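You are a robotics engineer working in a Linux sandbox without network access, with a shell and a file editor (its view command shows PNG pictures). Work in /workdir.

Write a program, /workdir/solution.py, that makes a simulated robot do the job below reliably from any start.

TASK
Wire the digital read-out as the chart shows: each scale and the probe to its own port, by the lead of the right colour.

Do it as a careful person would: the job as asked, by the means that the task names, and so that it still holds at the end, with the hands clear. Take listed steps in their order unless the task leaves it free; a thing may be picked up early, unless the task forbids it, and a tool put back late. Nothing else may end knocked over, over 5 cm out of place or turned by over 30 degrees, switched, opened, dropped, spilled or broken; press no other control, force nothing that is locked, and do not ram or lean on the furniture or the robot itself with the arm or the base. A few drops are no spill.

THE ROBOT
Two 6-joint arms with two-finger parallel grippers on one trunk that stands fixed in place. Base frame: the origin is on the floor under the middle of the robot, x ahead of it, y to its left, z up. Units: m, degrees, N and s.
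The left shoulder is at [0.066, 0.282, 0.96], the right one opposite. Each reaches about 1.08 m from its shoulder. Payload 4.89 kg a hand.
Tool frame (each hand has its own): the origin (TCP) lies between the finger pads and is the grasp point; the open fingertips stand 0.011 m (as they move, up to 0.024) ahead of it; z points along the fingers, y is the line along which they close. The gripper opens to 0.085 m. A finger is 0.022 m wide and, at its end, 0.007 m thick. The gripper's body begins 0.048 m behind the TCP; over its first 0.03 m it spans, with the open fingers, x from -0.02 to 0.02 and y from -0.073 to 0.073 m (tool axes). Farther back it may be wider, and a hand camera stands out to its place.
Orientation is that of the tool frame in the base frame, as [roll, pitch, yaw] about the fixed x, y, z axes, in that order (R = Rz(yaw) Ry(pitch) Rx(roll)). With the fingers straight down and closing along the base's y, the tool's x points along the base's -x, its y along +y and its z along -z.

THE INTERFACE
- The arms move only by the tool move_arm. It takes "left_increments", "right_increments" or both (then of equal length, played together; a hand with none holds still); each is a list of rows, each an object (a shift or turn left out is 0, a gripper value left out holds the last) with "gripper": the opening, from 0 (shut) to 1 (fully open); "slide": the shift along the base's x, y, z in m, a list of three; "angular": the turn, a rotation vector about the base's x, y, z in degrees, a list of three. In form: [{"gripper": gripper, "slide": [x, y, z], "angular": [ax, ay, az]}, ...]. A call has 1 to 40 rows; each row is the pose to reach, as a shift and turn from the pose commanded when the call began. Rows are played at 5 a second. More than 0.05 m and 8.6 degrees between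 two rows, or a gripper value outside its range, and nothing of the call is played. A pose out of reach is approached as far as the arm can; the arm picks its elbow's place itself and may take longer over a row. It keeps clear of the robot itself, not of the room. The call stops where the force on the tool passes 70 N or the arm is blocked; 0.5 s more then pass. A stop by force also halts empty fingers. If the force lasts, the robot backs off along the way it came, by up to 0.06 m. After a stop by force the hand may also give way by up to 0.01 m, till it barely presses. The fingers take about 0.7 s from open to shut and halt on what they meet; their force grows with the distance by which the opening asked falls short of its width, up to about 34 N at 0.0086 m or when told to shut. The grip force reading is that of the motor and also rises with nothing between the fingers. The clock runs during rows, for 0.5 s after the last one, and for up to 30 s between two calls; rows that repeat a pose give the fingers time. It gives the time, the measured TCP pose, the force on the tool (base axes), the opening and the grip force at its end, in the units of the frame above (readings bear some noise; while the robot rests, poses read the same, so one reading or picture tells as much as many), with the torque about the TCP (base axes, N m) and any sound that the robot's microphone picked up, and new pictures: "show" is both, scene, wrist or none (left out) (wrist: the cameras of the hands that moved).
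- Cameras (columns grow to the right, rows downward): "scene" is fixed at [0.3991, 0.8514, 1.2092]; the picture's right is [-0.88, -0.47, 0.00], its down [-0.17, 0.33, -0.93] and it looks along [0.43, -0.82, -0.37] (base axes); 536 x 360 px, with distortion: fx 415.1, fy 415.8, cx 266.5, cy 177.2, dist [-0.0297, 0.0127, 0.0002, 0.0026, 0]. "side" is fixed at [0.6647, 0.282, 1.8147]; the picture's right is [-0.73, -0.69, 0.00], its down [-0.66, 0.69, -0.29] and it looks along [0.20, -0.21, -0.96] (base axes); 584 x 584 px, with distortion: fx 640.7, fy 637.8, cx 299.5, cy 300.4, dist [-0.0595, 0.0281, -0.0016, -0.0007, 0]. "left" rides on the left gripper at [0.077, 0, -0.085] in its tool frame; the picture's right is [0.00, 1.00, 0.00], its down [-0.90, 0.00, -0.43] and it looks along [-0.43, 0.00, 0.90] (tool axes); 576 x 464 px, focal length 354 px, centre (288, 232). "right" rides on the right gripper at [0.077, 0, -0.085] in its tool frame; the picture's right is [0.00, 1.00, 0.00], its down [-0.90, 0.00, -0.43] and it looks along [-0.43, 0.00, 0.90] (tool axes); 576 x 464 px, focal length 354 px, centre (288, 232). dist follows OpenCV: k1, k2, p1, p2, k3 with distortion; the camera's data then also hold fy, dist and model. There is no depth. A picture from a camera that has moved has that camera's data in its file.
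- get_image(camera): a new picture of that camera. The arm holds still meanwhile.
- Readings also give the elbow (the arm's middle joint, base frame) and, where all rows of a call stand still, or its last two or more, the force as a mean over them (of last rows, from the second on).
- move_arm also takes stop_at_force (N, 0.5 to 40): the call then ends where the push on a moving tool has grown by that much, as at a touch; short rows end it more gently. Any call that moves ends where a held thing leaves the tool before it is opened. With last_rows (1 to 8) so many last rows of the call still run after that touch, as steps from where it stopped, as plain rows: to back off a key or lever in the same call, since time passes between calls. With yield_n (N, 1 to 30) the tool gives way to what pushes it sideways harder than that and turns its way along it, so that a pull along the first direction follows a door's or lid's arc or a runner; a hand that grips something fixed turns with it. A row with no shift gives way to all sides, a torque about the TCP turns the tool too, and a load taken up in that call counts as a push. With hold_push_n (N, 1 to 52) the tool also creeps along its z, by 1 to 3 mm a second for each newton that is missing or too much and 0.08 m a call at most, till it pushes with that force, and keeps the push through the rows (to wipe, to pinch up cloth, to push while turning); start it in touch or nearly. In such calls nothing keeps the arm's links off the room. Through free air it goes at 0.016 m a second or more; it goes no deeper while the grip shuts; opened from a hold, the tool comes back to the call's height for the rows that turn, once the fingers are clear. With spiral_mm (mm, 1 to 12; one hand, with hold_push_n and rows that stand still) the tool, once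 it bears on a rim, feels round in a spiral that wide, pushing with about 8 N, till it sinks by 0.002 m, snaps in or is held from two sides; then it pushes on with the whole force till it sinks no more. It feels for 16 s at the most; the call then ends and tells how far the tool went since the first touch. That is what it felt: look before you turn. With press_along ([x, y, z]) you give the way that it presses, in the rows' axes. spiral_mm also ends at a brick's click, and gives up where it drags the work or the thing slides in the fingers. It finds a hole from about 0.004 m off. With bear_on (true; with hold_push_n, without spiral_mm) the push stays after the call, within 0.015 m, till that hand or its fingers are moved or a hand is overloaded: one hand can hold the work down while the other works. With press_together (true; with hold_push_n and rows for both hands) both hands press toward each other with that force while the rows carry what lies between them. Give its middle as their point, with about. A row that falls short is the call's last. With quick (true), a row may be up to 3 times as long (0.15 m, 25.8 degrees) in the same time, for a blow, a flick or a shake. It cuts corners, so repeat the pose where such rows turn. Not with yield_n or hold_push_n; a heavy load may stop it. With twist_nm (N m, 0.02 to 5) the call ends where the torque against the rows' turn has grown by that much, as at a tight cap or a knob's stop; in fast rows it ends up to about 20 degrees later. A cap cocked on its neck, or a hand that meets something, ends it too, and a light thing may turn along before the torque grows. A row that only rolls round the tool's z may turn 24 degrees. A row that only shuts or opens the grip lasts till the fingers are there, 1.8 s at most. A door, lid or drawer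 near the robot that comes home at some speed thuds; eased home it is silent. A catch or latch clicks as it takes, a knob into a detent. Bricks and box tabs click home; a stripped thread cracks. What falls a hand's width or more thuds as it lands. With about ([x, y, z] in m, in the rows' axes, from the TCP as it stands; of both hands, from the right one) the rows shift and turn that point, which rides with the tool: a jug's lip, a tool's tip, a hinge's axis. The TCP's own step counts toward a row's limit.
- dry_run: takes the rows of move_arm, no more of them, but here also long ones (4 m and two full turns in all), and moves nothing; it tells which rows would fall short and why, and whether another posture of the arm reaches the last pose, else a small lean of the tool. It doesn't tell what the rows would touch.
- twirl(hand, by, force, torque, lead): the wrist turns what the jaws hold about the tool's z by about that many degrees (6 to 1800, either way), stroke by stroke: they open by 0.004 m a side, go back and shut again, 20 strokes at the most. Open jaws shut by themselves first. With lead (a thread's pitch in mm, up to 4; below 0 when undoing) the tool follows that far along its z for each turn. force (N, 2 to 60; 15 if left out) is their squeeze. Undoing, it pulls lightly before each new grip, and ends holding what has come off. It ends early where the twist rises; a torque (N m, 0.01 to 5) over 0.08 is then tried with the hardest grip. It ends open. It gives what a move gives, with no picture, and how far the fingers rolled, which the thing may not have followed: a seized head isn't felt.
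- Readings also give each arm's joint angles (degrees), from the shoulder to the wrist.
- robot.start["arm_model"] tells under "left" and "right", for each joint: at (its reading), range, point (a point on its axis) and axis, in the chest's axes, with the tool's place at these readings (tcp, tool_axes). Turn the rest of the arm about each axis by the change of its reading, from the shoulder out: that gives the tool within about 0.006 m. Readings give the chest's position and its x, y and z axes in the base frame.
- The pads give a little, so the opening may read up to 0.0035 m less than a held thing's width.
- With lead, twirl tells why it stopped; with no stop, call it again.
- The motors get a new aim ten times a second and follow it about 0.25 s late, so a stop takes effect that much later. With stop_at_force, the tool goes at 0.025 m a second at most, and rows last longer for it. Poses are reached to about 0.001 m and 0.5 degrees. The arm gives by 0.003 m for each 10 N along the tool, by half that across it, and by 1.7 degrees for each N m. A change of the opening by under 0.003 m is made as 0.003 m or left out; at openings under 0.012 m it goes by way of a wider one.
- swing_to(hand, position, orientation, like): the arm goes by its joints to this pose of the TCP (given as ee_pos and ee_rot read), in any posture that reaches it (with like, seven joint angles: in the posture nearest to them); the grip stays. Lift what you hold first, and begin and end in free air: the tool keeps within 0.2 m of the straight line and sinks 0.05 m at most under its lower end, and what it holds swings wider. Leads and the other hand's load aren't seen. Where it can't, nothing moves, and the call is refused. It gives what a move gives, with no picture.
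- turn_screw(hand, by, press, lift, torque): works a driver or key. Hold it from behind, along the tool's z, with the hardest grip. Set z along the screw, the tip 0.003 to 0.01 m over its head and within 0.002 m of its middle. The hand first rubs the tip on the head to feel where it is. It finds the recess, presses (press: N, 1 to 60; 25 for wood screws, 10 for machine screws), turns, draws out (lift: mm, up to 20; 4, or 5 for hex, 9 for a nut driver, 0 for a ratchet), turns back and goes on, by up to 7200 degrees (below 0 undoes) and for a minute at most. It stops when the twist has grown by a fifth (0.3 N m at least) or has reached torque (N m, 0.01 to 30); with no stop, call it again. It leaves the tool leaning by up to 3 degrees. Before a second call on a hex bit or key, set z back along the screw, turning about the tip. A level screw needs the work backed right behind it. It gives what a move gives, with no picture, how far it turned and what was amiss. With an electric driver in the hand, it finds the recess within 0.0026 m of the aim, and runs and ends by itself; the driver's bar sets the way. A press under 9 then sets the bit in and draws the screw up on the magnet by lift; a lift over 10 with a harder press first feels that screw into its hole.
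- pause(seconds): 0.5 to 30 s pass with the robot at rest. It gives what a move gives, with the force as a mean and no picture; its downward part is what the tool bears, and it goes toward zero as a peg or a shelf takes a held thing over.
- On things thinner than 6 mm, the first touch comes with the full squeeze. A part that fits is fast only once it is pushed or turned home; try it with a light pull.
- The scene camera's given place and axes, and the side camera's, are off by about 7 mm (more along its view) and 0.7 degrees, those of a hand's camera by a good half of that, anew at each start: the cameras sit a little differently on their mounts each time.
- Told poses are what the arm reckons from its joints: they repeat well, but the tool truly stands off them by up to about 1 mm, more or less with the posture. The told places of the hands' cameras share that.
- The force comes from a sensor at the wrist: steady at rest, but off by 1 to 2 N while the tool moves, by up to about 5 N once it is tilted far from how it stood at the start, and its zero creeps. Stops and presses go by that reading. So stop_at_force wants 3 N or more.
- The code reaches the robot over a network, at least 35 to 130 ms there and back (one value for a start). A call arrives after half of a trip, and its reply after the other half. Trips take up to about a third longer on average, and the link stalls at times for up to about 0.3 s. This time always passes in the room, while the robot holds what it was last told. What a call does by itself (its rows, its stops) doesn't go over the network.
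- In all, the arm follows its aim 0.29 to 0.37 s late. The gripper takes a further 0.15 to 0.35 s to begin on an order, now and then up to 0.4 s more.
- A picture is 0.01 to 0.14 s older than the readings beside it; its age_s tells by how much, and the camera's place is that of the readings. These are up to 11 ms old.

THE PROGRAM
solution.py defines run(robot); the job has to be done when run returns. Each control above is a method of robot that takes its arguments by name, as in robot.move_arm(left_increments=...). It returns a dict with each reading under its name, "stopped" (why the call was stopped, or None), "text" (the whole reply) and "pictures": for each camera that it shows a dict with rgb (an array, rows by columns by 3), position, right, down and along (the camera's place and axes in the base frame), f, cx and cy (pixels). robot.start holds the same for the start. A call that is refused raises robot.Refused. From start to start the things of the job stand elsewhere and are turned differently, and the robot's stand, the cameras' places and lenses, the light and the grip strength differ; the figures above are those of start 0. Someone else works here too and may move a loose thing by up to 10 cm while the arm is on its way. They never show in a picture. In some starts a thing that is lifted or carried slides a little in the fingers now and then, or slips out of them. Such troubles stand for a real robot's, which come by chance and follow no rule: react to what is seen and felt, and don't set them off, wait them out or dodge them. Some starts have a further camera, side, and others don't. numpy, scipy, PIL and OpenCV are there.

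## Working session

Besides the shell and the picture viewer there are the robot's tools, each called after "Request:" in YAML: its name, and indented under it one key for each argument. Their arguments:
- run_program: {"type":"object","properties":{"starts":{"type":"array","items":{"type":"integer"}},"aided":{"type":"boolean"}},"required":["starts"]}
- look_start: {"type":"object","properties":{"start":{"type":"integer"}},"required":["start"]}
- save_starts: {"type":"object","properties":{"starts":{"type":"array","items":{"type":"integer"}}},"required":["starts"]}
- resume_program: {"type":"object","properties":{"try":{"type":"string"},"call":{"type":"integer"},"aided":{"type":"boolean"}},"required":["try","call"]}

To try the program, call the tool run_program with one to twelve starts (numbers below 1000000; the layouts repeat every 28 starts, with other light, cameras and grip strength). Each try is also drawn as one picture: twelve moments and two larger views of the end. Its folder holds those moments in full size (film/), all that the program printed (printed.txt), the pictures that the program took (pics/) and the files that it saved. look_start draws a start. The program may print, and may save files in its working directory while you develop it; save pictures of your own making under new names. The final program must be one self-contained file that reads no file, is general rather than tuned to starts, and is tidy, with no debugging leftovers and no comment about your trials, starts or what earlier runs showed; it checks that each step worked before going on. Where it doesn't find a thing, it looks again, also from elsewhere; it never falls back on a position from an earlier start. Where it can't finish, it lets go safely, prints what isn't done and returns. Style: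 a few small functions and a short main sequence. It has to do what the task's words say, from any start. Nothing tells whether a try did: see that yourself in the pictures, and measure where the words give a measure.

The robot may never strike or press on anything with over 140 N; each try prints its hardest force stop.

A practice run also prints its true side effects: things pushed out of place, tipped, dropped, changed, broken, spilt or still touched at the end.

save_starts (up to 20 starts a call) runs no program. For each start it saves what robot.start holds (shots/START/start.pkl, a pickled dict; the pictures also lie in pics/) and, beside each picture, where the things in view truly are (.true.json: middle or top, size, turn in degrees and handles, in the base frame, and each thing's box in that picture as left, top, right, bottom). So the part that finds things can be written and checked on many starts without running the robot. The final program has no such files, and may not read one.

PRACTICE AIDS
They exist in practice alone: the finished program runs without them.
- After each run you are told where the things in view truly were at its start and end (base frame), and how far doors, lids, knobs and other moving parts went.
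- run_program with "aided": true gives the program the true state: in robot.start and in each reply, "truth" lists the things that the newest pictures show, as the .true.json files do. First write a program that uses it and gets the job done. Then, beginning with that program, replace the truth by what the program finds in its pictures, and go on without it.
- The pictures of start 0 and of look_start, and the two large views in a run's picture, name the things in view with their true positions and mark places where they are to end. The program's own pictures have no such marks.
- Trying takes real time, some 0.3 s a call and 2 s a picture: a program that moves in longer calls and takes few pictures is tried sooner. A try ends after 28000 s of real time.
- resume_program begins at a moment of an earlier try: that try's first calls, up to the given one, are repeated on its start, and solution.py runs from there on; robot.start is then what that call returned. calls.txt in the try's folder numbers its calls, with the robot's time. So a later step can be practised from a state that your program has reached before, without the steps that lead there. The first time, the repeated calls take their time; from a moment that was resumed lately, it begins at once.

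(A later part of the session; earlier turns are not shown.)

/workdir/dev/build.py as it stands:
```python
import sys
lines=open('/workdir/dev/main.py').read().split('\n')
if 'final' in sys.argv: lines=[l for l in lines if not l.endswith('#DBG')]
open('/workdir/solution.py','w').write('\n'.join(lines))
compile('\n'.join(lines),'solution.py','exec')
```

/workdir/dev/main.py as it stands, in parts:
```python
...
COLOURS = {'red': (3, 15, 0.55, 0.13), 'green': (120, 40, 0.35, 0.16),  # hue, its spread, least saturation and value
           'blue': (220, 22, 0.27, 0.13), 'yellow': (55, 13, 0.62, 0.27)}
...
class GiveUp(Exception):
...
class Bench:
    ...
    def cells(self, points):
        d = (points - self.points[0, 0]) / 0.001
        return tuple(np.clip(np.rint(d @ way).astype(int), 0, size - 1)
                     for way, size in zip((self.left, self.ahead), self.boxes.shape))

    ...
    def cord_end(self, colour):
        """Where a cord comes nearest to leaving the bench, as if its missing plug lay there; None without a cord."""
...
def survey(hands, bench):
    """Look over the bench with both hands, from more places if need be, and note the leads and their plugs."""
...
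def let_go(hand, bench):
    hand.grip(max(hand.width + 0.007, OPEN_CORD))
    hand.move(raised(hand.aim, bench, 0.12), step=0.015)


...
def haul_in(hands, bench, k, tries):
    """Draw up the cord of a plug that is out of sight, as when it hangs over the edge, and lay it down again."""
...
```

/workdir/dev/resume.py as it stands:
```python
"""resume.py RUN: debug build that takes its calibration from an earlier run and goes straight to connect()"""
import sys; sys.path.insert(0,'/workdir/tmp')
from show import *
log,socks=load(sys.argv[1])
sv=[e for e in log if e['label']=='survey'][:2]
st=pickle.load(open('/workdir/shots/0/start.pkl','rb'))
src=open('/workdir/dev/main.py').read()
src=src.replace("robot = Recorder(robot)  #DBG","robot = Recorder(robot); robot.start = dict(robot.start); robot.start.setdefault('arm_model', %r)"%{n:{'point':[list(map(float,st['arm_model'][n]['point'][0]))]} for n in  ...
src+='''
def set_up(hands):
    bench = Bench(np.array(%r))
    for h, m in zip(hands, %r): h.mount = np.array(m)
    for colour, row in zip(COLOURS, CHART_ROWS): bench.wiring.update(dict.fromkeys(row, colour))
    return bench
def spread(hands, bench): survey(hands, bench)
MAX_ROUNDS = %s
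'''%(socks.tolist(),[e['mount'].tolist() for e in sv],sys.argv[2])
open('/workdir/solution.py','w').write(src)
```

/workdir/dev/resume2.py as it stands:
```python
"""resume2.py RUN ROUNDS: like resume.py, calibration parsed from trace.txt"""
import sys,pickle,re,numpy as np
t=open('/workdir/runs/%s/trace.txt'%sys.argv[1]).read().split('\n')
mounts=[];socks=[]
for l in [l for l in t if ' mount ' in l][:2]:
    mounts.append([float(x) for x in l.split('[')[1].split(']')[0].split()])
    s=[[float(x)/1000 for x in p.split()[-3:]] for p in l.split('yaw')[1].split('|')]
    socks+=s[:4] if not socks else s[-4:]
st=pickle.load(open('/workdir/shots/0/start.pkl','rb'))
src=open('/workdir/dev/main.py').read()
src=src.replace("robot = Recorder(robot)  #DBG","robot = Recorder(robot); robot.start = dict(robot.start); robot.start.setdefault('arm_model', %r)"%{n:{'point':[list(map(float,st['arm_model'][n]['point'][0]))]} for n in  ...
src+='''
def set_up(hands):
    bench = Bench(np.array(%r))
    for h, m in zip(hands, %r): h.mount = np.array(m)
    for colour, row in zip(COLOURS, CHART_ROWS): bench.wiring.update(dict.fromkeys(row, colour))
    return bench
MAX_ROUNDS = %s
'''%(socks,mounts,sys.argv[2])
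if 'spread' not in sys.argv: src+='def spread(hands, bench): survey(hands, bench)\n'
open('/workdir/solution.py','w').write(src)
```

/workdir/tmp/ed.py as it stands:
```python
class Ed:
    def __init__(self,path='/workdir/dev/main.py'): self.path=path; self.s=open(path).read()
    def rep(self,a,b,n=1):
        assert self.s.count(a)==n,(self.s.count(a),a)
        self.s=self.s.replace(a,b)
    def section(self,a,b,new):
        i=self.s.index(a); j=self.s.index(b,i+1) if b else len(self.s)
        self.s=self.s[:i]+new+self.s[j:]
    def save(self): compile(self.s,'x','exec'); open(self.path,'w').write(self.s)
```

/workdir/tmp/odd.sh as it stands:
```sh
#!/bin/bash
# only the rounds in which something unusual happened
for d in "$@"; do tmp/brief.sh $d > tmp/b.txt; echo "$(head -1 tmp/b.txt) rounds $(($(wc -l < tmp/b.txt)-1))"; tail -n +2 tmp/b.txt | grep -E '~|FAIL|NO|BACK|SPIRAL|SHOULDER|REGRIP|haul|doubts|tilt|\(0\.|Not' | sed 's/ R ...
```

View /workdir/tmp/a.png

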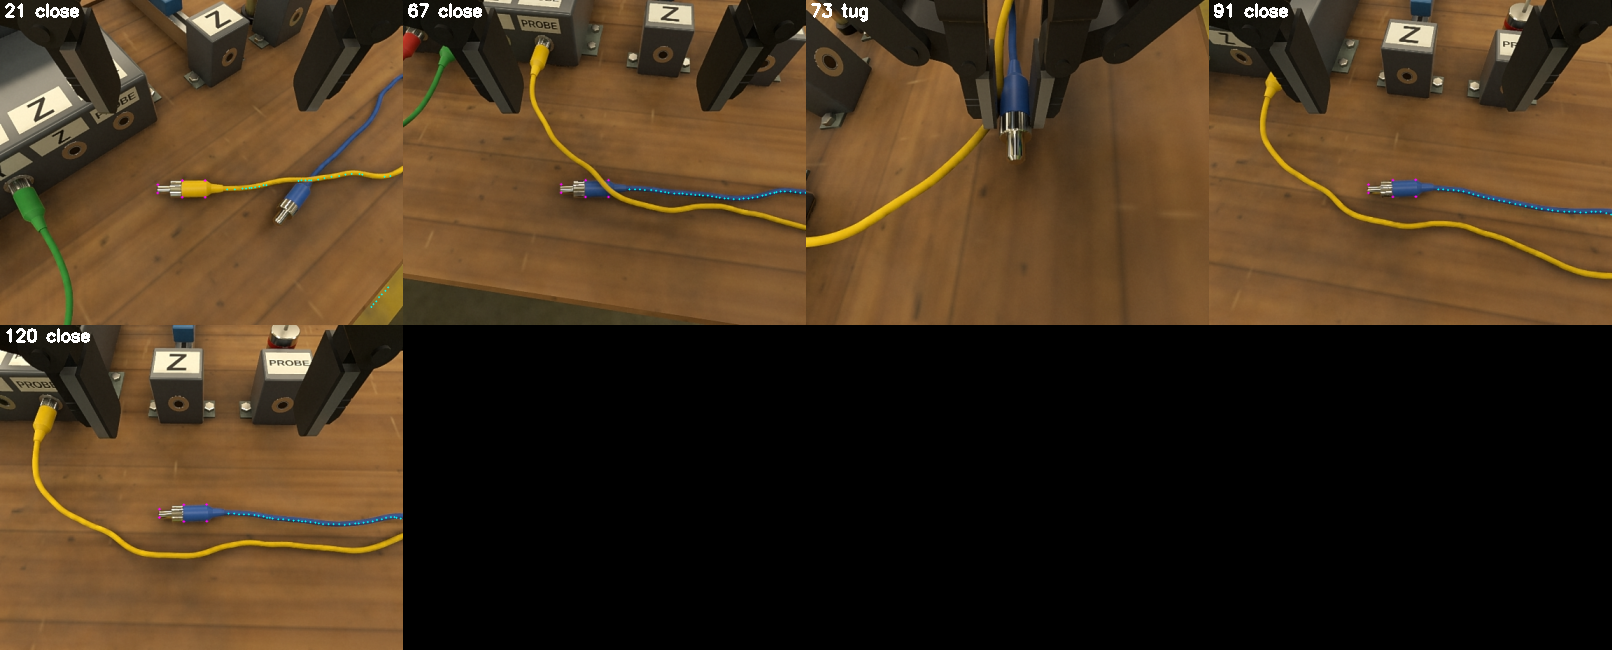

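```bash
cd /workdir && cat > tmp/e24.py <<'EOF'
import sys; sys.path.insert(0,'/workdir/tmp')
from ed import Ed
e=Ed()
e.rep('''    def cord(self, plug):''','''    def hangs_over(self, colour):
        """Whether one of a lead's plugs is not in sight and its cord runs to the bench's edge."""
        plugs = [plug for plug in [*self.loose, *self.seated.values()] if plug.colour == colour]
        end = len(plugs) < 2 and self.cord_end(colour)
        return end and not self.top[self.cells(end.pos)]

    def cord(self, plug):''')
e.rep('def haul_in(hands, bench, k, tries):','def haul_in(hands, bench, colour, tries):')
e.rep('    end = bench.cord_end(bench.wiring[k])\n','    end = bench.cord_end(colour)\n')
e.rep("if plug.colour == end.colour), nearest)","if plug.colour == colour), nearest)")
e.rep('haul_in(hands, bench, k, tries[k])','haul_in(hands, bench, bench.wiring[k], tries[k])')
e.rep('''def spread(hands, bench):''','''def take_stock(hands, bench):
    """Survey the bench; a lead that has slid over its edge is hauled in before anything else is done."""
    survey(hands, bench)
    for colour, tries in product(COLOURS, range(3)):
        if bench.hangs_over(colour):
            haul_in(hands, bench, colour, tries)
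            survey(hands, bench)


def spread(hands, bench):''')
e.rep('''    tries, drawn = Counter(), {}
    survey(hands, bench)''','''    tries, drawn = Counter(), {}
    take_stock(hands, bench)''')
e.rep('''            let_go(other, bench)
        survey(hands, bench)''','''            let_go(other, bench)
        take_stock(hands, bench)''')
e.rep('''            return
        survey(hands, bench)
    raise GiveUp('too many tries')''','''            return
        take_stock(hands, bench)
    raise GiveUp('too many tries')''')
e.save()
EOF
python tmp/e24.py && sed -i 's/def spread(hands, bench): survey(hands, bench)/def spread(hands, bench): take_stock(hands, bench)/' dev/resume2.py && python dev/resume2.py 031_start77 3 && grep -v '#DBG' dev/main.py | awk 'length>120'; tail -3 runs/034_start77/calls.txt
```

```text
658 1279.2 s get_image
659 1282.9 s move_arm
660 1284.6 s move_arm
```

Request:
resume_program:
  try: "031_start77"
  call: 372

```text
start 77: the program ran to its end; ended at 1052 s after 154 calls; force stops 0; side effects: none; picture: runs/035_start77/film.png
truly, at the start (base frame, m): red lead middle [0.749, 0.08, 0.744]; red plug middle [0.712, 0.336, 0.748], turned -174.0 degrees; red plug middle [0.827, -0.166, 0.748], turned 21.0 degrees; green lead middle [0.666, 0.006, 0.743]; green plug middle [0.669, 0.265, 0.748], turned 0.0 degrees; green plug middle [0.662, -0.253, 0.748], turned 178.0 degrees; blue lead middle [0.811, 0.004, 0.743]; blue plug middle [0.816, 0.261, 0.748], turned 179.0 degrees; blue plug middle [0.811, -0.254, 0.748], turned -2.0 degrees; yellow lead middle [0.757, -0.129, 0.744]; yellow plug middle [0.82, 0.123, 0.748], turned -149.0 degrees; yellow plug middle [0.7, -0.382, 0.748], turned -12.0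 degrees
truly, at the end (base frame, m): red lead middle [0.706, 0.225, 0.749]; red plug middle [0.717, 0.475, 0.748], turned -9.0 degrees; red plug middle [0.83, 0.058, 0.774], turned 89.0 degrees; green lead middle [0.693, 0.102, 0.756]; green plug middle [0.83, 0.195, 0.774], turned -90.0 degrees; green plug middle [0.83, 0.006, 0.774], turned 95.0 degrees; blue lead middle [0.699, -0.209, 0.754]; blue plug middle [0.83, -0.046, 0.774], turned -90.0 degrees; blue plug middle [0.714, -0.455, 0.748], turned -160.0 degrees; yellow lead middle [0.696, -0.27, 0.75]; yellow plug middle [0.83, -0.098, 0.774], turned -89.0 degrees; yellow plug middle [0.684, -0.523, 0.748], turned -177.0 degrees
Not finished, too many tries. No plug is home in: X scale, Z scale, probe.
```

Request:
resume_program:
  try: "034_start77"
  call: 518

```text
start 77: the program ran to its end; ended at 1306 s after 136 calls; force stops 0; side effects: none; picture: runs/036_start77/film.png
truly, at the start (base frame, m): red lead middle [0.749, 0.08, 0.744]; red plug middle [0.712, 0.336, 0.748], turned -174.0 degrees; red plug middle [0.827, -0.166, 0.748], turned 21.0 degrees; green lead middle [0.666, 0.006, 0.743]; green plug middle [0.669, 0.265, 0.748], turned 0.0 degrees; green plug middle [0.662, -0.253, 0.748], turned 178.0 degrees; blue lead middle [0.811, 0.004, 0.743]; blue plug middle [0.816, 0.261, 0.748], turned 179.0 degrees; blue plug middle [0.811, -0.254, 0.748], turned -2.0 degrees; yellow lead middle [0.757, -0.129, 0.744]; yellow plug middle [0.82, 0.123, 0.748], turned -149.0 degrees; yellow plug middle [0.7, -0.382, 0.748], turned -12.0 degrees
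truly, at the end (base frame, m): red lead middle [0.706, 0.225, 0.749]; red plug middle [0.717, 0.475, 0.748], turned -9.0 degrees; red plug middle [0.83, 0.058, 0.774], turned 89.0 degrees; green lead middle [0.693, 0.101, 0.756]; green plug middle [0.83, 0.195, 0.774], turned -90.0 degrees; green plug middle [0.83, 0.006, 0.774], turned 95.0 degrees; blue lead middle [0.769, -0.202, 0.753]; blue plug middle [0.83, -0.046, 0.774], turned -90.0 degrees; blue plug middle [0.709, -0.281, 0.748], turned 43.0 degrees; yellow lead middle [0.711, -0.271, 0.749]; yellow plug middle [0.83, -0.098, 0.774], turned -85.0 degrees; yellow plug middle [0.735, -0.52, 0.748], turned 16.0 degrees
Not finished, too many tries. No plug is home in: X scale, Z scale, probe.
```

```bash
cd /workdir && for r in 035 036; do grep -v "step\|relaxed\|in hand\|push \|refit" runs/${r}_start77/trace.txt | cut -c1-170 | head -32; echo; done; python tmp/show.py 036_start77 4 0.7 close tug survey n=0-75
```

```text
   survey doubts 2 0.8300278206432592
   seat 2 score 0.92 [-0.1  0.1  0. ] #7
   survey doubts 3 0.8364126724842448
   seat 3 score 0.91 [-0.4  0.4  0. ] #10
survey #3 #4 23 r(-127,485,81) g(-191,427,88) b(-157,-163,95) y(-153,-551,-66) y(-91,-94,52)
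survey #13 #14 23 r(-127,485,81) g(-191,426,89) b(-157,-163,95) y(-153,-551,-66) y(-90,-94,52)
survey #17 #18 23 r(-127,485,81) g(-191,426,89) b(-157,-162,94) y(-153,-551,-66) y(-90,-94,52)
job right b(-151,-629,-110) -> haul
   NOT THERE #21
   gripped 4.0 off [-0.3 -0.1  0.6] [-0.1, -1.2, 2.1] 36.2
survey #35 #36 23 r(-126,485,80) g(-191,427,88) b(-202,-196,-131) b(-118,-381,-129) y(-153,-551,-66) y(-92,-93,48)
job right y(-92,-93,48) -> 5
   close #39
   gripped 16.0 off [ 0.3  0.1 -0.1] [0.2, 0.2, 1.2] 36.5
   seat 5 score 0.93 [-0.8 -0.1  0. ] #70
survey #73 #74 235 r(-126,485,80) g(-190,427,88) b(-183,-50,169) b(-116,-383,-129) y(-160,-492,-87)
job right b(-183,-50,169) -> 4
   close #77
   gripped 15.2 off [0.4 0.3 0.6] [0.1, -0.3, 1.0] 35.8
   seat 4 score 0.88 [-0.4 -0.4  0. ] #109
survey #112 #113 2345 r(-126,485,81) g(-190,427,89) b(-133,-426,-72) y(-160,-492,-87)
job left g(-190,427,89) -> 1
   close #116
   gripped 16.0 off [ 0.1  0.  -0.2] [1.5, -0.1, 1.1] 36.3
   seat 1 score 0.92 [-0.7 -0.1  0. ] #148
survey #151 #152 12345 r(-126,485,80) b(-133,-426,-72) y(-160,-493,-87)
Not finished, too many tries. No plug is home in: X scale, Z scale, probe.

   survey doubts 2 0.8252584999767971
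   seat 2 score 0.92 [-0.2 -0.2  0. ] #7
   survey doubts 3 0.8428204699005998
   seat 3 score 0.92 [-0.4  0.1  0. ] #10
   survey doubts 5 0.8394940064286005
   seat 5 score 0.93 [-0.9  0.1  0. ] #13
survey #3 #4 235 r(-126,485,81) g(-190,427,88) b(-112,-248,84) y(-110,-492,-74)
survey #16 #17 235 r(-126,485,81) g(-190,426,88) b(-112,-248,83) y(-110,-492,-74)
survey #20 #21 235 r(-126,485,81) g(-190,426,88) b(-112,-248,83) y(-110,-492,-74)
job right b(-171,-627,-101) -> haul
   NOT THERE #24
   gripped 3.6 off [ 0.1 -0.3  0.3] [0.1, -0.6, 1.5] 35.9
survey #38 #39 235 r(-126,485,80) g(-191,427,89) b(-142,-255,91) b(-154,-10,129) y(-110,-491,-74)
job right b(-154,-10,129) -> 4
   close #42
   gripped 15.6 off [-0.  -0.6  0.4] [-0.1, 0.0, 0.9] 35.6
   seat 4 score 0.89 [-0.4 -0.3  0. ] #74
survey #77 #78 2345 r(-126,485,81) g(-190,426,88) b(-143,-254,110) y(-110,-490,-74)
job left g(-190,426,88) -> 1
   close #81
   gripped 16.0 off [-0.1 -0.  -0.1] [0.2, 0.3, -0.1] 36.2
   seat 1 score 0.92 [-0.5  0.1  0. ] #113
survey #116 #117 12345 r(-127,485,80) b(-143,-254,110) y(-110,-490,-74)
job right b(-143,-254,110) -> 6
   close #120
   tug at 7 mm, roll 20, by [38.  8.] 0.0
   gripped 15.6 off [ 0.  -0.1 -0. ] [-0.1, -0.3, 0.8] 35.9
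survey #133 #134 12345 r(-126,485,81) b(-128,-267,131) y(-111,-490,-74)
Not finished, too many tries. No plug is home in: X scale, Z scale, probe.

11
```

View /workdir/tmp/a.png

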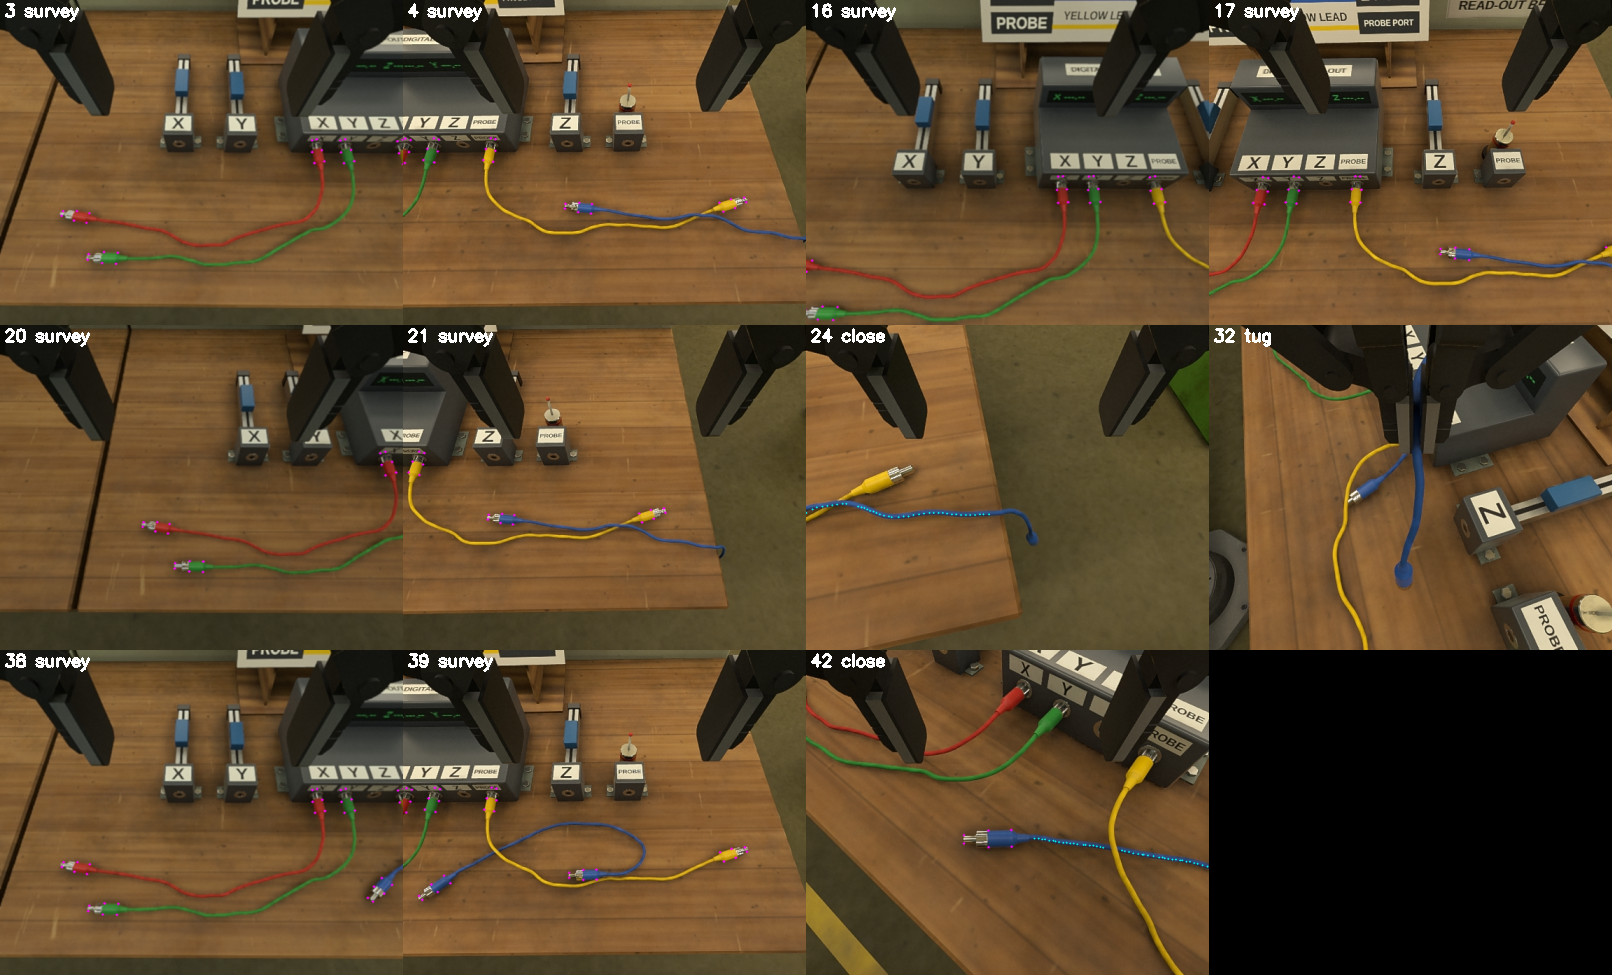

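```bash
cd /workdir && python dev/build.py && cp dev/main.py dev/v6.py
```

```text
(no output)
```

Request:
run_program:
  starts: [67,68,69,70,71,72,73,74,75,110,133,161]

```text
start 67: the program ran to its end; ended at 1038 s after 545 calls; force stops 0; side effects: none; picture: runs/037_start67/film.png
truly, at the start (base frame, m): red lead middle [0.744, 0.147, 0.743]; red plug middle [0.745, 0.406, 0.748], turned 180.0 degrees; red plug middle [0.743, -0.112, 0.748], turned 0.0 degrees; green lead middle [0.652, 0.194, 0.743]; green plug middle [0.689, 0.451, 0.748], turned -8.0 degrees; green plug middle [0.615, -0.062, 0.748], turned 171.0 degrees; blue lead middle [0.802, 0.1, 0.743]; blue plug middle [0.792, 0.359, 0.748], turned -178.0 degrees; blue plug middle [0.812, -0.158, 0.748], turned 2.0 degrees; yellow lead middle [0.711, 0.044, 0.743]; yellow plug middle [0.733, 0.302, 0.748], turned 175.0 degrees; yellow plug middle [0.688, -0.214, 0.748], turned -5.0 degrees
truly, at the end (base frame, m): red lead middle [0.7, 0.281, 0.755]; red plug middle [0.83, 0.405, 0.774], turned -91.0 degrees; red plug middle [0.83, 0.158, 0.774], turned 94.0 degrees; green lead middle [0.694, 0.202, 0.756]; green plug middle [0.83, 0.295, 0.774], turned -89.0 degrees; green plug middle [0.83, 0.106, 0.774], turned 94.0 degrees; blue lead middle [0.693, -0.035, 0.756]; blue plug middle [0.83, 0.054, 0.774], turned -89.0 degrees; blue plug middle [0.83, -0.135, 0.774], turned -90.0 degrees; yellow lead middle [0.7, -0.119, 0.755]; yellow plug middle [0.83, 0.002, 0.774], turned -86.0 degrees; yellow plug middle [0.83, -0.245, 0.774], turned -89.0 degrees
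RESULT t 1031.7

start 68: the program ran to its end; ended at 1012 s after 529 calls; force stops 0; side effects: none; picture: runs/037_start68/film.png
truly, at the start (base frame, m): red lead middle [0.753, -0.102, 0.75]; red plug middle [0.739, 0.157, 0.748], turned -1.0 degrees; red plug middle [0.746, -0.359, 0.748], turned 173.0 degrees; green lead middle [0.652, -0.133, 0.743]; green plug middle [0.652, 0.126, 0.748], turned 0.0 degrees; green plug middle [0.652, -0.392, 0.748], turned 179.0 degrees; blue lead middle [0.788, -0.231, 0.744]; blue plug middle [0.812, 0.026, 0.748], turned 167.0 degrees; blue plug middle [0.785, -0.49, 0.748], turned -1.0 degrees; yellow lead middle [0.782, -0.052, 0.745]; yellow plug middle [0.801, 0.204, 0.748], turned 2.0 degrees; yellow plug middle [0.708, -0.297, 0.748], turned 159.0 degrees
truly, at the end (base frame, m): red lead middle [0.7, 0.081, 0.755]; red plug middle [0.83, 0.205, 0.774], turned -92.0 degrees; red plug middle [0.83, -0.042, 0.774], turned 94.0 degrees; green lead middle [0.694, 0.002, 0.756]; green plug middle [0.83, 0.095, 0.774], turned -89.0 degrees; green plug middle [0.83, -0.094, 0.774], turned 96.0 degrees; blue lead middle [0.694, -0.234, 0.756]; blue plug middle [0.83, -0.146, 0.774], turned -88.0 degrees; blue plug middle [0.83, -0.335, 0.774], turned -92.0 degrees; yellow lead middle [0.7, -0.318, 0.755]; yellow plug middle [0.83, -0.198, 0.774], turned -88.0 degrees; yellow plug middle [0.83, -0.445, 0.774], turned -90.0 degrees
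RESULT t 1006.1

start 69: the program ran to its end; ended at 1014 s after 535 calls; force stops 0; side effects: none; picture: runs/037_start69/film.png
truly, at the start (base frame, m): red lead middle [0.772, -0.033, 0.744]; red plug middle [0.878, 0.193, 0.748], turned -43.0 degrees; red plug middle [0.751, -0.288, 0.748], turned -179.0 degrees; green lead middle [0.73, 0.171, 0.743]; green plug middle [0.794, 0.421, 0.748], turned -12.0 degrees; green plug middle [0.637, -0.069, 0.748], turned -158.0 degrees; blue lead middle [0.798, -0.03, 0.743]; blue plug middle [0.78, 0.228, 0.748], turned -176.0 degrees; blue plug middle [0.816, -0.289, 0.748], turned 4.0 degrees; yellow lead middle [0.673, -0.056, 0.743]; yellow plug middle [0.647, 0.201, 0.748], turned -174.0 degrees; yellow plug middle [0.7, -0.314, 0.748], turned 6.0 degrees
truly, at the end (base frame, m): red lead middle [0.7, 0.224, 0.755]; red plug middle [0.83, 0.355, 0.774], turned -88.0 degrees; red plug middle [0.83, 0.108, 0.774], turned 91.0 degrees; green lead middle [0.702, 0.174, 0.757]; green plug middle [0.83, 0.245, 0.774], turned -89.0 degrees; green plug middle [0.83, 0.056, 0.774], turned 96.0 degrees; blue lead middle [0.694, -0.085, 0.755]; blue plug middle [0.83, 0.004, 0.774], turned -87.0 degrees; blue plug middle [0.83, -0.185, 0.774], turned -91.0 degrees; yellow lead middle [0.7, -0.173, 0.757]; yellow plug middle [0.83, -0.048, 0.774], turned -87.0 degrees; yellow plug middle [0.83, -0.295, 0.774], turned -89.0 degrees
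RESULT t 1007.3

start 70: the program ran to its end; ended at 944 s after 514 calls; force stops 0; side effects: none; picture: runs/037_start70/film.png
truly, at the start (base frame, m): red lead middle [0.749, 0.085, 0.743]; red plug middle [0.752, 0.344, 0.748], turned 179.0 degrees; red plug middle [0.745, -0.173, 0.748], turned -1.0 degrees; green lead middle [0.65, 0.095, 0.743]; green plug middle [0.63, 0.353, 0.748], turned 4.0 degrees; green plug middle [0.669, -0.164, 0.748], turned -177.0 degrees; blue lead middle [0.806, 0.038, 0.743]; blue plug middle [0.793, 0.297, 0.748], turned -178.0 degrees; blue plug middle [0.817, -0.221, 0.748], turned 173.0 degrees; yellow lead middle [0.772, -0.112, 0.744]; yellow plug middle [0.684, 0.13, 0.748], turned 26.0 degrees; yellow plug middle [0.807, -0.366, 0.748], turned -179.0 degrees
truly, at the end (base frame, m): red lead middle [0.7, 0.181, 0.755]; red plug middle [0.83, 0.305, 0.774], turned -89.0 degrees; red plug middle [0.83, 0.058, 0.774], turned 94.0 degrees; green lead middle [0.693, 0.101, 0.756]; green plug middle [0.83, 0.195, 0.774], turned -90.0 degrees; green plug middle [0.83, 0.006, 0.774], turned 93.0 degrees; blue lead middle [0.694, -0.135, 0.756]; blue plug middle [0.83, -0.046, 0.774], turned -80.0 degrees; blue plug middle [0.83, -0.235, 0.774], turned -91.0 degrees; yellow lead middle [0.7, -0.218, 0.756]; yellow plug middle [0.83, -0.098, 0.774], turned -87.0 degrees; yellow plug middle [0.83, -0.345, 0.774], turned -90.0 degrees
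RESULT t 937.7

start 71: the program ran to its end; ended at 967 s after 510 calls; force stops 0; side effects: none; picture: runs/037_start71/film.png
truly, at the start (base frame, m): red lead middle [0.751, -0.026, 0.743]; red plug middle [0.751, 0.233, 0.748], turned -179.0 degrees; red plug middle [0.735, -0.284, 0.748], turned -1.0 degrees; green lead middle [0.715, 0.026, 0.75]; green plug middle [0.815, 0.264, 0.748], turned 159.0 degrees; green plug middle [0.676, -0.225, 0.748], turned 3.0 degrees; blue lead middle [0.777, -0.168, 0.743]; blue plug middle [0.776, 0.091, 0.748], turned -180.0 degrees; blue plug middle [0.778, -0.427, 0.748], turned 1.0 degrees; yellow lead middle [0.685, -0.15, 0.743]; yellow plug middle [0.698, 0.108, 0.748], turned 177.0 degrees; yellow plug middle [0.671, -0.408, 0.748], turned -4.0 degrees
truly, at the end (base frame, m): red lead middle [0.7, 0.131, 0.755]; red plug middle [0.83, 0.255, 0.774], turned -90.0 degrees; red plug middle [0.83, 0.008, 0.774], turned 91.0 degrees; green lead middle [0.693, 0.052, 0.756]; green plug middle [0.83, 0.145, 0.774], turned -90.0 degrees; green plug middle [0.83, -0.044, 0.774], turned 104.0 degrees; blue lead middle [0.694, -0.187, 0.755]; blue plug middle [0.83, -0.096, 0.774], turned -87.0 degrees; blue plug middle [0.83, -0.285, 0.774], turned -91.0 degrees; yellow lead middle [0.7, -0.27, 0.756]; yellow plug middle [0.83, -0.148, 0.774], turned -87.0 degrees; yellow plug middle [0.83, -0.395, 0.774], turned 90.0 degrees
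RESULT t 959.9

start 72: the program ran to its end; ended at 916 s after 484 calls; force stops 0; side effects: none; picture: runs/037_start72/film.png
truly, at the start (base frame, m): red lead middle [0.756, 0.118, 0.743]; red plug middle [0.779, 0.376, 0.748], turned 175.0 degrees; red plug middle [0.734, -0.14, 0.748], turned -5.0 degrees; green lead middle [0.646, 0.053, 0.744]; green plug middle [0.621, 0.311, 0.748], turned 6.0 degrees; green plug middle [0.692, -0.2, 0.748], turned -72.0 degrees; blue lead middle [0.779, -0.007, 0.743]; blue plug middle [0.796, 0.251, 0.748], turned 176.0 degrees; blue plug middle [0.762, -0.266, 0.748], turned -4.0 degrees; yellow lead middle [0.677, -0.027, 0.743]; yellow plug middle [0.69, 0.232, 0.748], turned 177.0 degrees; yellow plug middle [0.663, -0.286, 0.748], turned -2.0 degrees
truly, at the end (base frame, m): red lead middle [0.7, 0.231, 0.755]; red plug middle [0.83, 0.355, 0.774], turned -91.0 degrees; red plug middle [0.83, 0.108, 0.774], turned 92.0 degrees; green lead middle [0.694, 0.146, 0.76]; green plug middle [0.83, 0.245, 0.774], turned 90.0 degrees; green plug middle [0.83, 0.056, 0.774], turned -88.0 degrees; blue lead middle [0.693, -0.087, 0.755]; blue plug middle [0.83, 0.004, 0.774], turned -89.0 degrees; blue plug middle [0.83, -0.185, 0.774], turned -90.0 degrees; yellow lead middle [0.7, -0.17, 0.757]; yellow plug middle [0.83, -0.048, 0.774], turned -88.0 degrees; yellow plug middle [0.83, -0.295, 0.774], turned -89.0 degrees
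RESULT t 909.4

start 73: the program ran to its end; ended at 893 s after 487 calls; force stops 0; side effects: none; picture: runs/037_start73/film.png
truly, at the start (base frame, m): red lead middle [0.779, 0.07, 0.743]; red plug middle [0.807, 0.328, 0.748], turned 174.0 degrees; red plug middle [0.751, -0.187, 0.748], turned -6.0 degrees; green lead middle [0.636, -0.02, 0.743]; green plug middle [0.647, 0.239, 0.748], turned -2.0 degrees; green plug middle [0.625, -0.279, 0.748], turned 177.0 degrees; blue lead middle [0.796, -0.128, 0.743]; blue plug middle [0.822, 0.13, 0.748], turned 174.0 degrees; blue plug middle [0.771, -0.385, 0.748], turned -5.0 degrees; yellow lead middle [0.74, -0.016, 0.743]; yellow plug middle [0.779, 0.24, 0.748], turned 171.0 degrees; yellow plug middle [0.703, -0.273, 0.748], turned -8.0 degrees
truly, at the end (base frame, m): red lead middle [0.7, 0.181, 0.755]; red plug middle [0.83, 0.305, 0.774], turned -90.0 degrees; red plug middle [0.83, 0.058, 0.774], turned 92.0 degrees; green lead middle [0.694, 0.102, 0.756]; green plug middle [0.83, 0.195, 0.774], turned -89.0 degrees; green plug middle [0.83, 0.006, 0.774], turned 114.0 degrees; blue lead middle [0.693, -0.135, 0.756]; blue plug middle [0.83, -0.046, 0.774], turned -89.0 degrees; blue plug middle [0.83, -0.235, 0.774], turned -90.0 degrees; yellow lead middle [0.7, -0.219, 0.756]; yellow plug middle [0.83, -0.098, 0.774], turned -88.0 degrees; yellow plug middle [0.83, -0.345, 0.774], turned -89.0 degrees
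RESULT t 886.7

start 74: the program ran to its end; ended at 1065 s after 565 calls; force stops 0; side effects: none; picture: runs/037_start74/film.png
truly, at the start (base frame, m): red lead middle [0.826, 0.126, 0.743]; red plug middle [0.797, 0.38, 0.748], turned -2.0 degrees; red plug middle [0.863, -0.127, 0.748], turned 1.0 degrees; green lead middle [0.717, 0.18, 0.743]; green plug middle [0.749, 0.438, 0.748], turned -7.0 degrees; green plug middle [0.686, -0.077, 0.748], turned 172.0 degrees; blue lead middle [0.817, -0.063, 0.744]; blue plug middle [0.854, 0.18, 0.748], turned -69.0 degrees; blue plug middle [0.869, -0.312, 0.748], turned 11.0 degrees; yellow lead middle [0.748, 0.104, 0.744]; yellow plug middle [0.712, 0.359, 0.748], turned -120.0 degrees; yellow plug middle [0.764, -0.154, 0.748], turned 3.0 degrees
truly, at the end (base frame, m): red lead middle [0.75, 0.281, 0.755]; red plug middle [0.88, 0.405, 0.774], turned -90.0 degrees; red plug middle [0.88, 0.158, 0.774], turned 99.0 degrees; green lead middle [0.744, 0.202, 0.756]; green plug middle [0.88, 0.295, 0.774], turned -89.0 degrees; green plug middle [0.88, 0.106, 0.774], turned 95.0 degrees; blue lead middle [0.744, -0.035, 0.755]; blue plug middle [0.88, 0.054, 0.774], turned 85.0 degrees; blue plug middle [0.88, -0.135, 0.774], turned -90.0 degrees; yellow lead middle [0.75, -0.12, 0.756]; yellow plug middle [0.88, 0.002, 0.774], turned -76.0 degrees; yellow plug middle [0.88, -0.245, 0.774], turned -89.0 degrees
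RESULT t 1058.5

start 75: the program ran to its end; ended at 946 s after 511 calls; force stops 0; side effects: none; picture: runs/037_start75/film.png
truly, at the start (base frame, m): red lead middle [0.744, -0.071, 0.743]; red plug middle [0.736, 0.189, 0.748], turned -179.0 degrees; red plug middle [0.751, -0.329, 0.748], turned 2.0 degrees; green lead middle [0.683, -0.052, 0.744]; green plug middle [0.702, 0.205, 0.748], turned -8.0 degrees; green plug middle [0.656, -0.307, 0.748], turned 169.0 degrees; blue lead middle [0.784, -0.197, 0.743]; blue plug middle [0.774, 0.062, 0.748], turned -178.0 degrees; blue plug middle [0.795, -0.456, 0.748], turned 3.0 degrees; yellow lead middle [0.693, -0.207, 0.744]; yellow plug middle [0.726, 0.048, 0.748], turned 172.0 degrees; yellow plug middle [0.67, -0.464, 0.748], turned -10.0 degrees
truly, at the end (base frame, m): red lead middle [0.7, 0.081, 0.755]; red plug middle [0.83, 0.205, 0.774], turned -90.0 degrees; red plug middle [0.83, -0.042, 0.774], turned 93.0 degrees; green lead middle [0.694, 0.002, 0.756]; green plug middle [0.83, 0.095, 0.774], turned -89.0 degrees; green plug middle [0.83, -0.094, 0.774], turned 93.0 degrees; blue lead middle [0.694, -0.237, 0.755]; blue plug middle [0.83, -0.146, 0.774], turned -87.0 degrees; blue plug middle [0.83, -0.335, 0.774], turned -91.0 degrees; yellow lead middle [0.701, -0.319, 0.756]; yellow plug middle [0.83, -0.198, 0.774], turned -84.0 degrees; yellow plug middle [0.83, -0.445, 0.774], turned 89.0 degrees
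RESULT t 940.2

start 110: the program ran to its end; ended at 1039 s after 541 calls; force stops 0; side effects: none; picture: runs/037_start110/film.png
truly, at the start (base frame, m): red lead middle [0.733, 0.045, 0.745]; red plug middle [0.766, 0.3, 0.748], turned -12.0 degrees; red plug middle [0.722, -0.211, 0.748], turned 178.0 degrees; green lead middle [0.676, -0.001, 0.743]; green plug middle [0.673, 0.258, 0.748], turned 1.0 degrees; green plug middle [0.68, -0.26, 0.748], turned 180.0 degrees; blue lead middle [0.808, -0.036, 0.743]; blue plug middle [0.806, 0.223, 0.748], turned -180.0 degrees; blue plug middle [0.811, -0.295, 0.748], turned 1.0 degrees; yellow lead middle [0.724, -0.054, 0.747]; yellow plug middle [0.71, 0.204, 0.748], turned -171.0 degrees; yellow plug middle [0.736, -0.311, 0.748], turned 4.0 degrees
truly, at the end (base frame, m): red lead middle [0.701, 0.18, 0.76]; red plug middle [0.83, 0.305, 0.774], turned 90.0 degrees; red plug middle [0.83, 0.058, 0.774], turned 89.0 degrees; green lead middle [0.694, 0.102, 0.756]; green plug middle [0.83, 0.195, 0.774], turned -88.0 degrees; green plug middle [0.83, 0.006, 0.774], turned 99.0 degrees; blue lead middle [0.694, -0.136, 0.755]; blue plug middle [0.83, -0.046, 0.774], turned -88.0 degrees; blue plug middle [0.83, -0.235, 0.774], turned -91.0 degrees; yellow lead middle [0.7, -0.223, 0.761]; yellow plug middle [0.83, -0.098, 0.774], turned -91.0 degrees; yellow plug middle [0.83, -0.345, 0.774], turned -90.0 degrees
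RESULT t 1032.7

start 133: the program ran to its end; ended at 1046 s after 546 calls; force stops 0; side effects: none; picture: runs/037_start133/film.png
truly, at the start (base frame, m): red lead middle [0.749, 0.08, 0.744]; red plug middle [0.712, 0.336, 0.748], turned -174.0 degrees; red plug middle [0.827, -0.166, 0.748], turned 21.0 degrees; green lead middle [0.666, 0.006, 0.743]; green plug middle [0.669, 0.265, 0.748], turned 0.0 degrees; green plug middle [0.662, -0.253, 0.748], turned 178.0 degrees; blue lead middle [0.811, 0.004, 0.743]; blue plug middle [0.816, 0.261, 0.748], turned 179.0 degrees; blue plug middle [0.811, -0.254, 0.748], turned -2.0 degrees; yellow lead middle [0.757, -0.129, 0.744]; yellow plug middle [0.82, 0.123, 0.748], turned -149.0 degrees; yellow plug middle [0.7, -0.382, 0.748], turned -12.0 degrees
truly, at the end (base frame, m): red lead middle [0.7, 0.181, 0.755]; red plug middle [0.83, 0.305, 0.774], turned -90.0 degrees; red plug middle [0.83, 0.058, 0.774], turned 96.0 degrees; green lead middle [0.694, 0.102, 0.756]; green plug middle [0.83, 0.195, 0.774], turned -89.0 degrees; green plug middle [0.83, 0.006, 0.774], turned 96.0 degrees; blue lead middle [0.694, -0.137, 0.755]; blue plug middle [0.83, -0.046, 0.774], turned -88.0 degrees; blue plug middle [0.83, -0.235, 0.774], turned -90.0 degrees; yellow lead middle [0.7, -0.219, 0.756]; yellow plug middle [0.83, -0.098, 0.774], turned -87.0 degrees; yellow plug middle [0.83, -0.345, 0.774], turned -89.0 degrees
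RESULT t 1039.5

start 161: the program ran to its end; ended at 1083 s after 561 calls; force stops 0; side effects: none; picture: runs/037_start161/film.png
truly, at the start (base frame, m): red lead middle [0.749, 0.08, 0.744]; red plug middle [0.712, 0.336, 0.748], turned -174.0 degrees; red plug middle [0.827, -0.166, 0.748], turned 21.0 degrees; green lead middle [0.666, 0.006, 0.743]; green plug middle [0.669, 0.265, 0.748], turned 0.0 degrees; green plug middle [0.662, -0.253, 0.748], turned 178.0 degrees; blue lead middle [0.811, 0.004, 0.743]; blue plug middle [0.816, 0.261, 0.748], turned 179.0 degrees; blue plug middle [0.811, -0.254, 0.748], turned -2.0 degrees; yellow lead middle [0.757, -0.129, 0.744]; yellow plug middle [0.82, 0.123, 0.748], turned -149.0 degrees; yellow plug middle [0.7, -0.382, 0.748], turned -12.0 degrees
truly, at the end (base frame, m): red lead middle [0.7, 0.181, 0.755]; red plug middle [0.83, 0.305, 0.774], turned -90.0 degrees; red plug middle [0.83, 0.058, 0.774], turned 96.0 degrees; green lead middle [0.694, 0.102, 0.756]; green plug middle [0.83, 0.195, 0.774], turned -89.0 degrees; green plug middle [0.83, 0.006, 0.774], turned 100.0 degrees; blue lead middle [0.694, -0.137, 0.755]; blue plug middle [0.83, -0.046, 0.774], turned -87.0 degrees; blue plug middle [0.83, -0.235, 0.774], turned -90.0 degrees; yellow lead middle [0.7, -0.219, 0.756]; yellow plug middle [0.83, -0.098, 0.774], turned -86.0 degrees; yellow plug middle [0.83, -0.345, 0.774], turned -89.0 degrees
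RESULT t 1076.8
```

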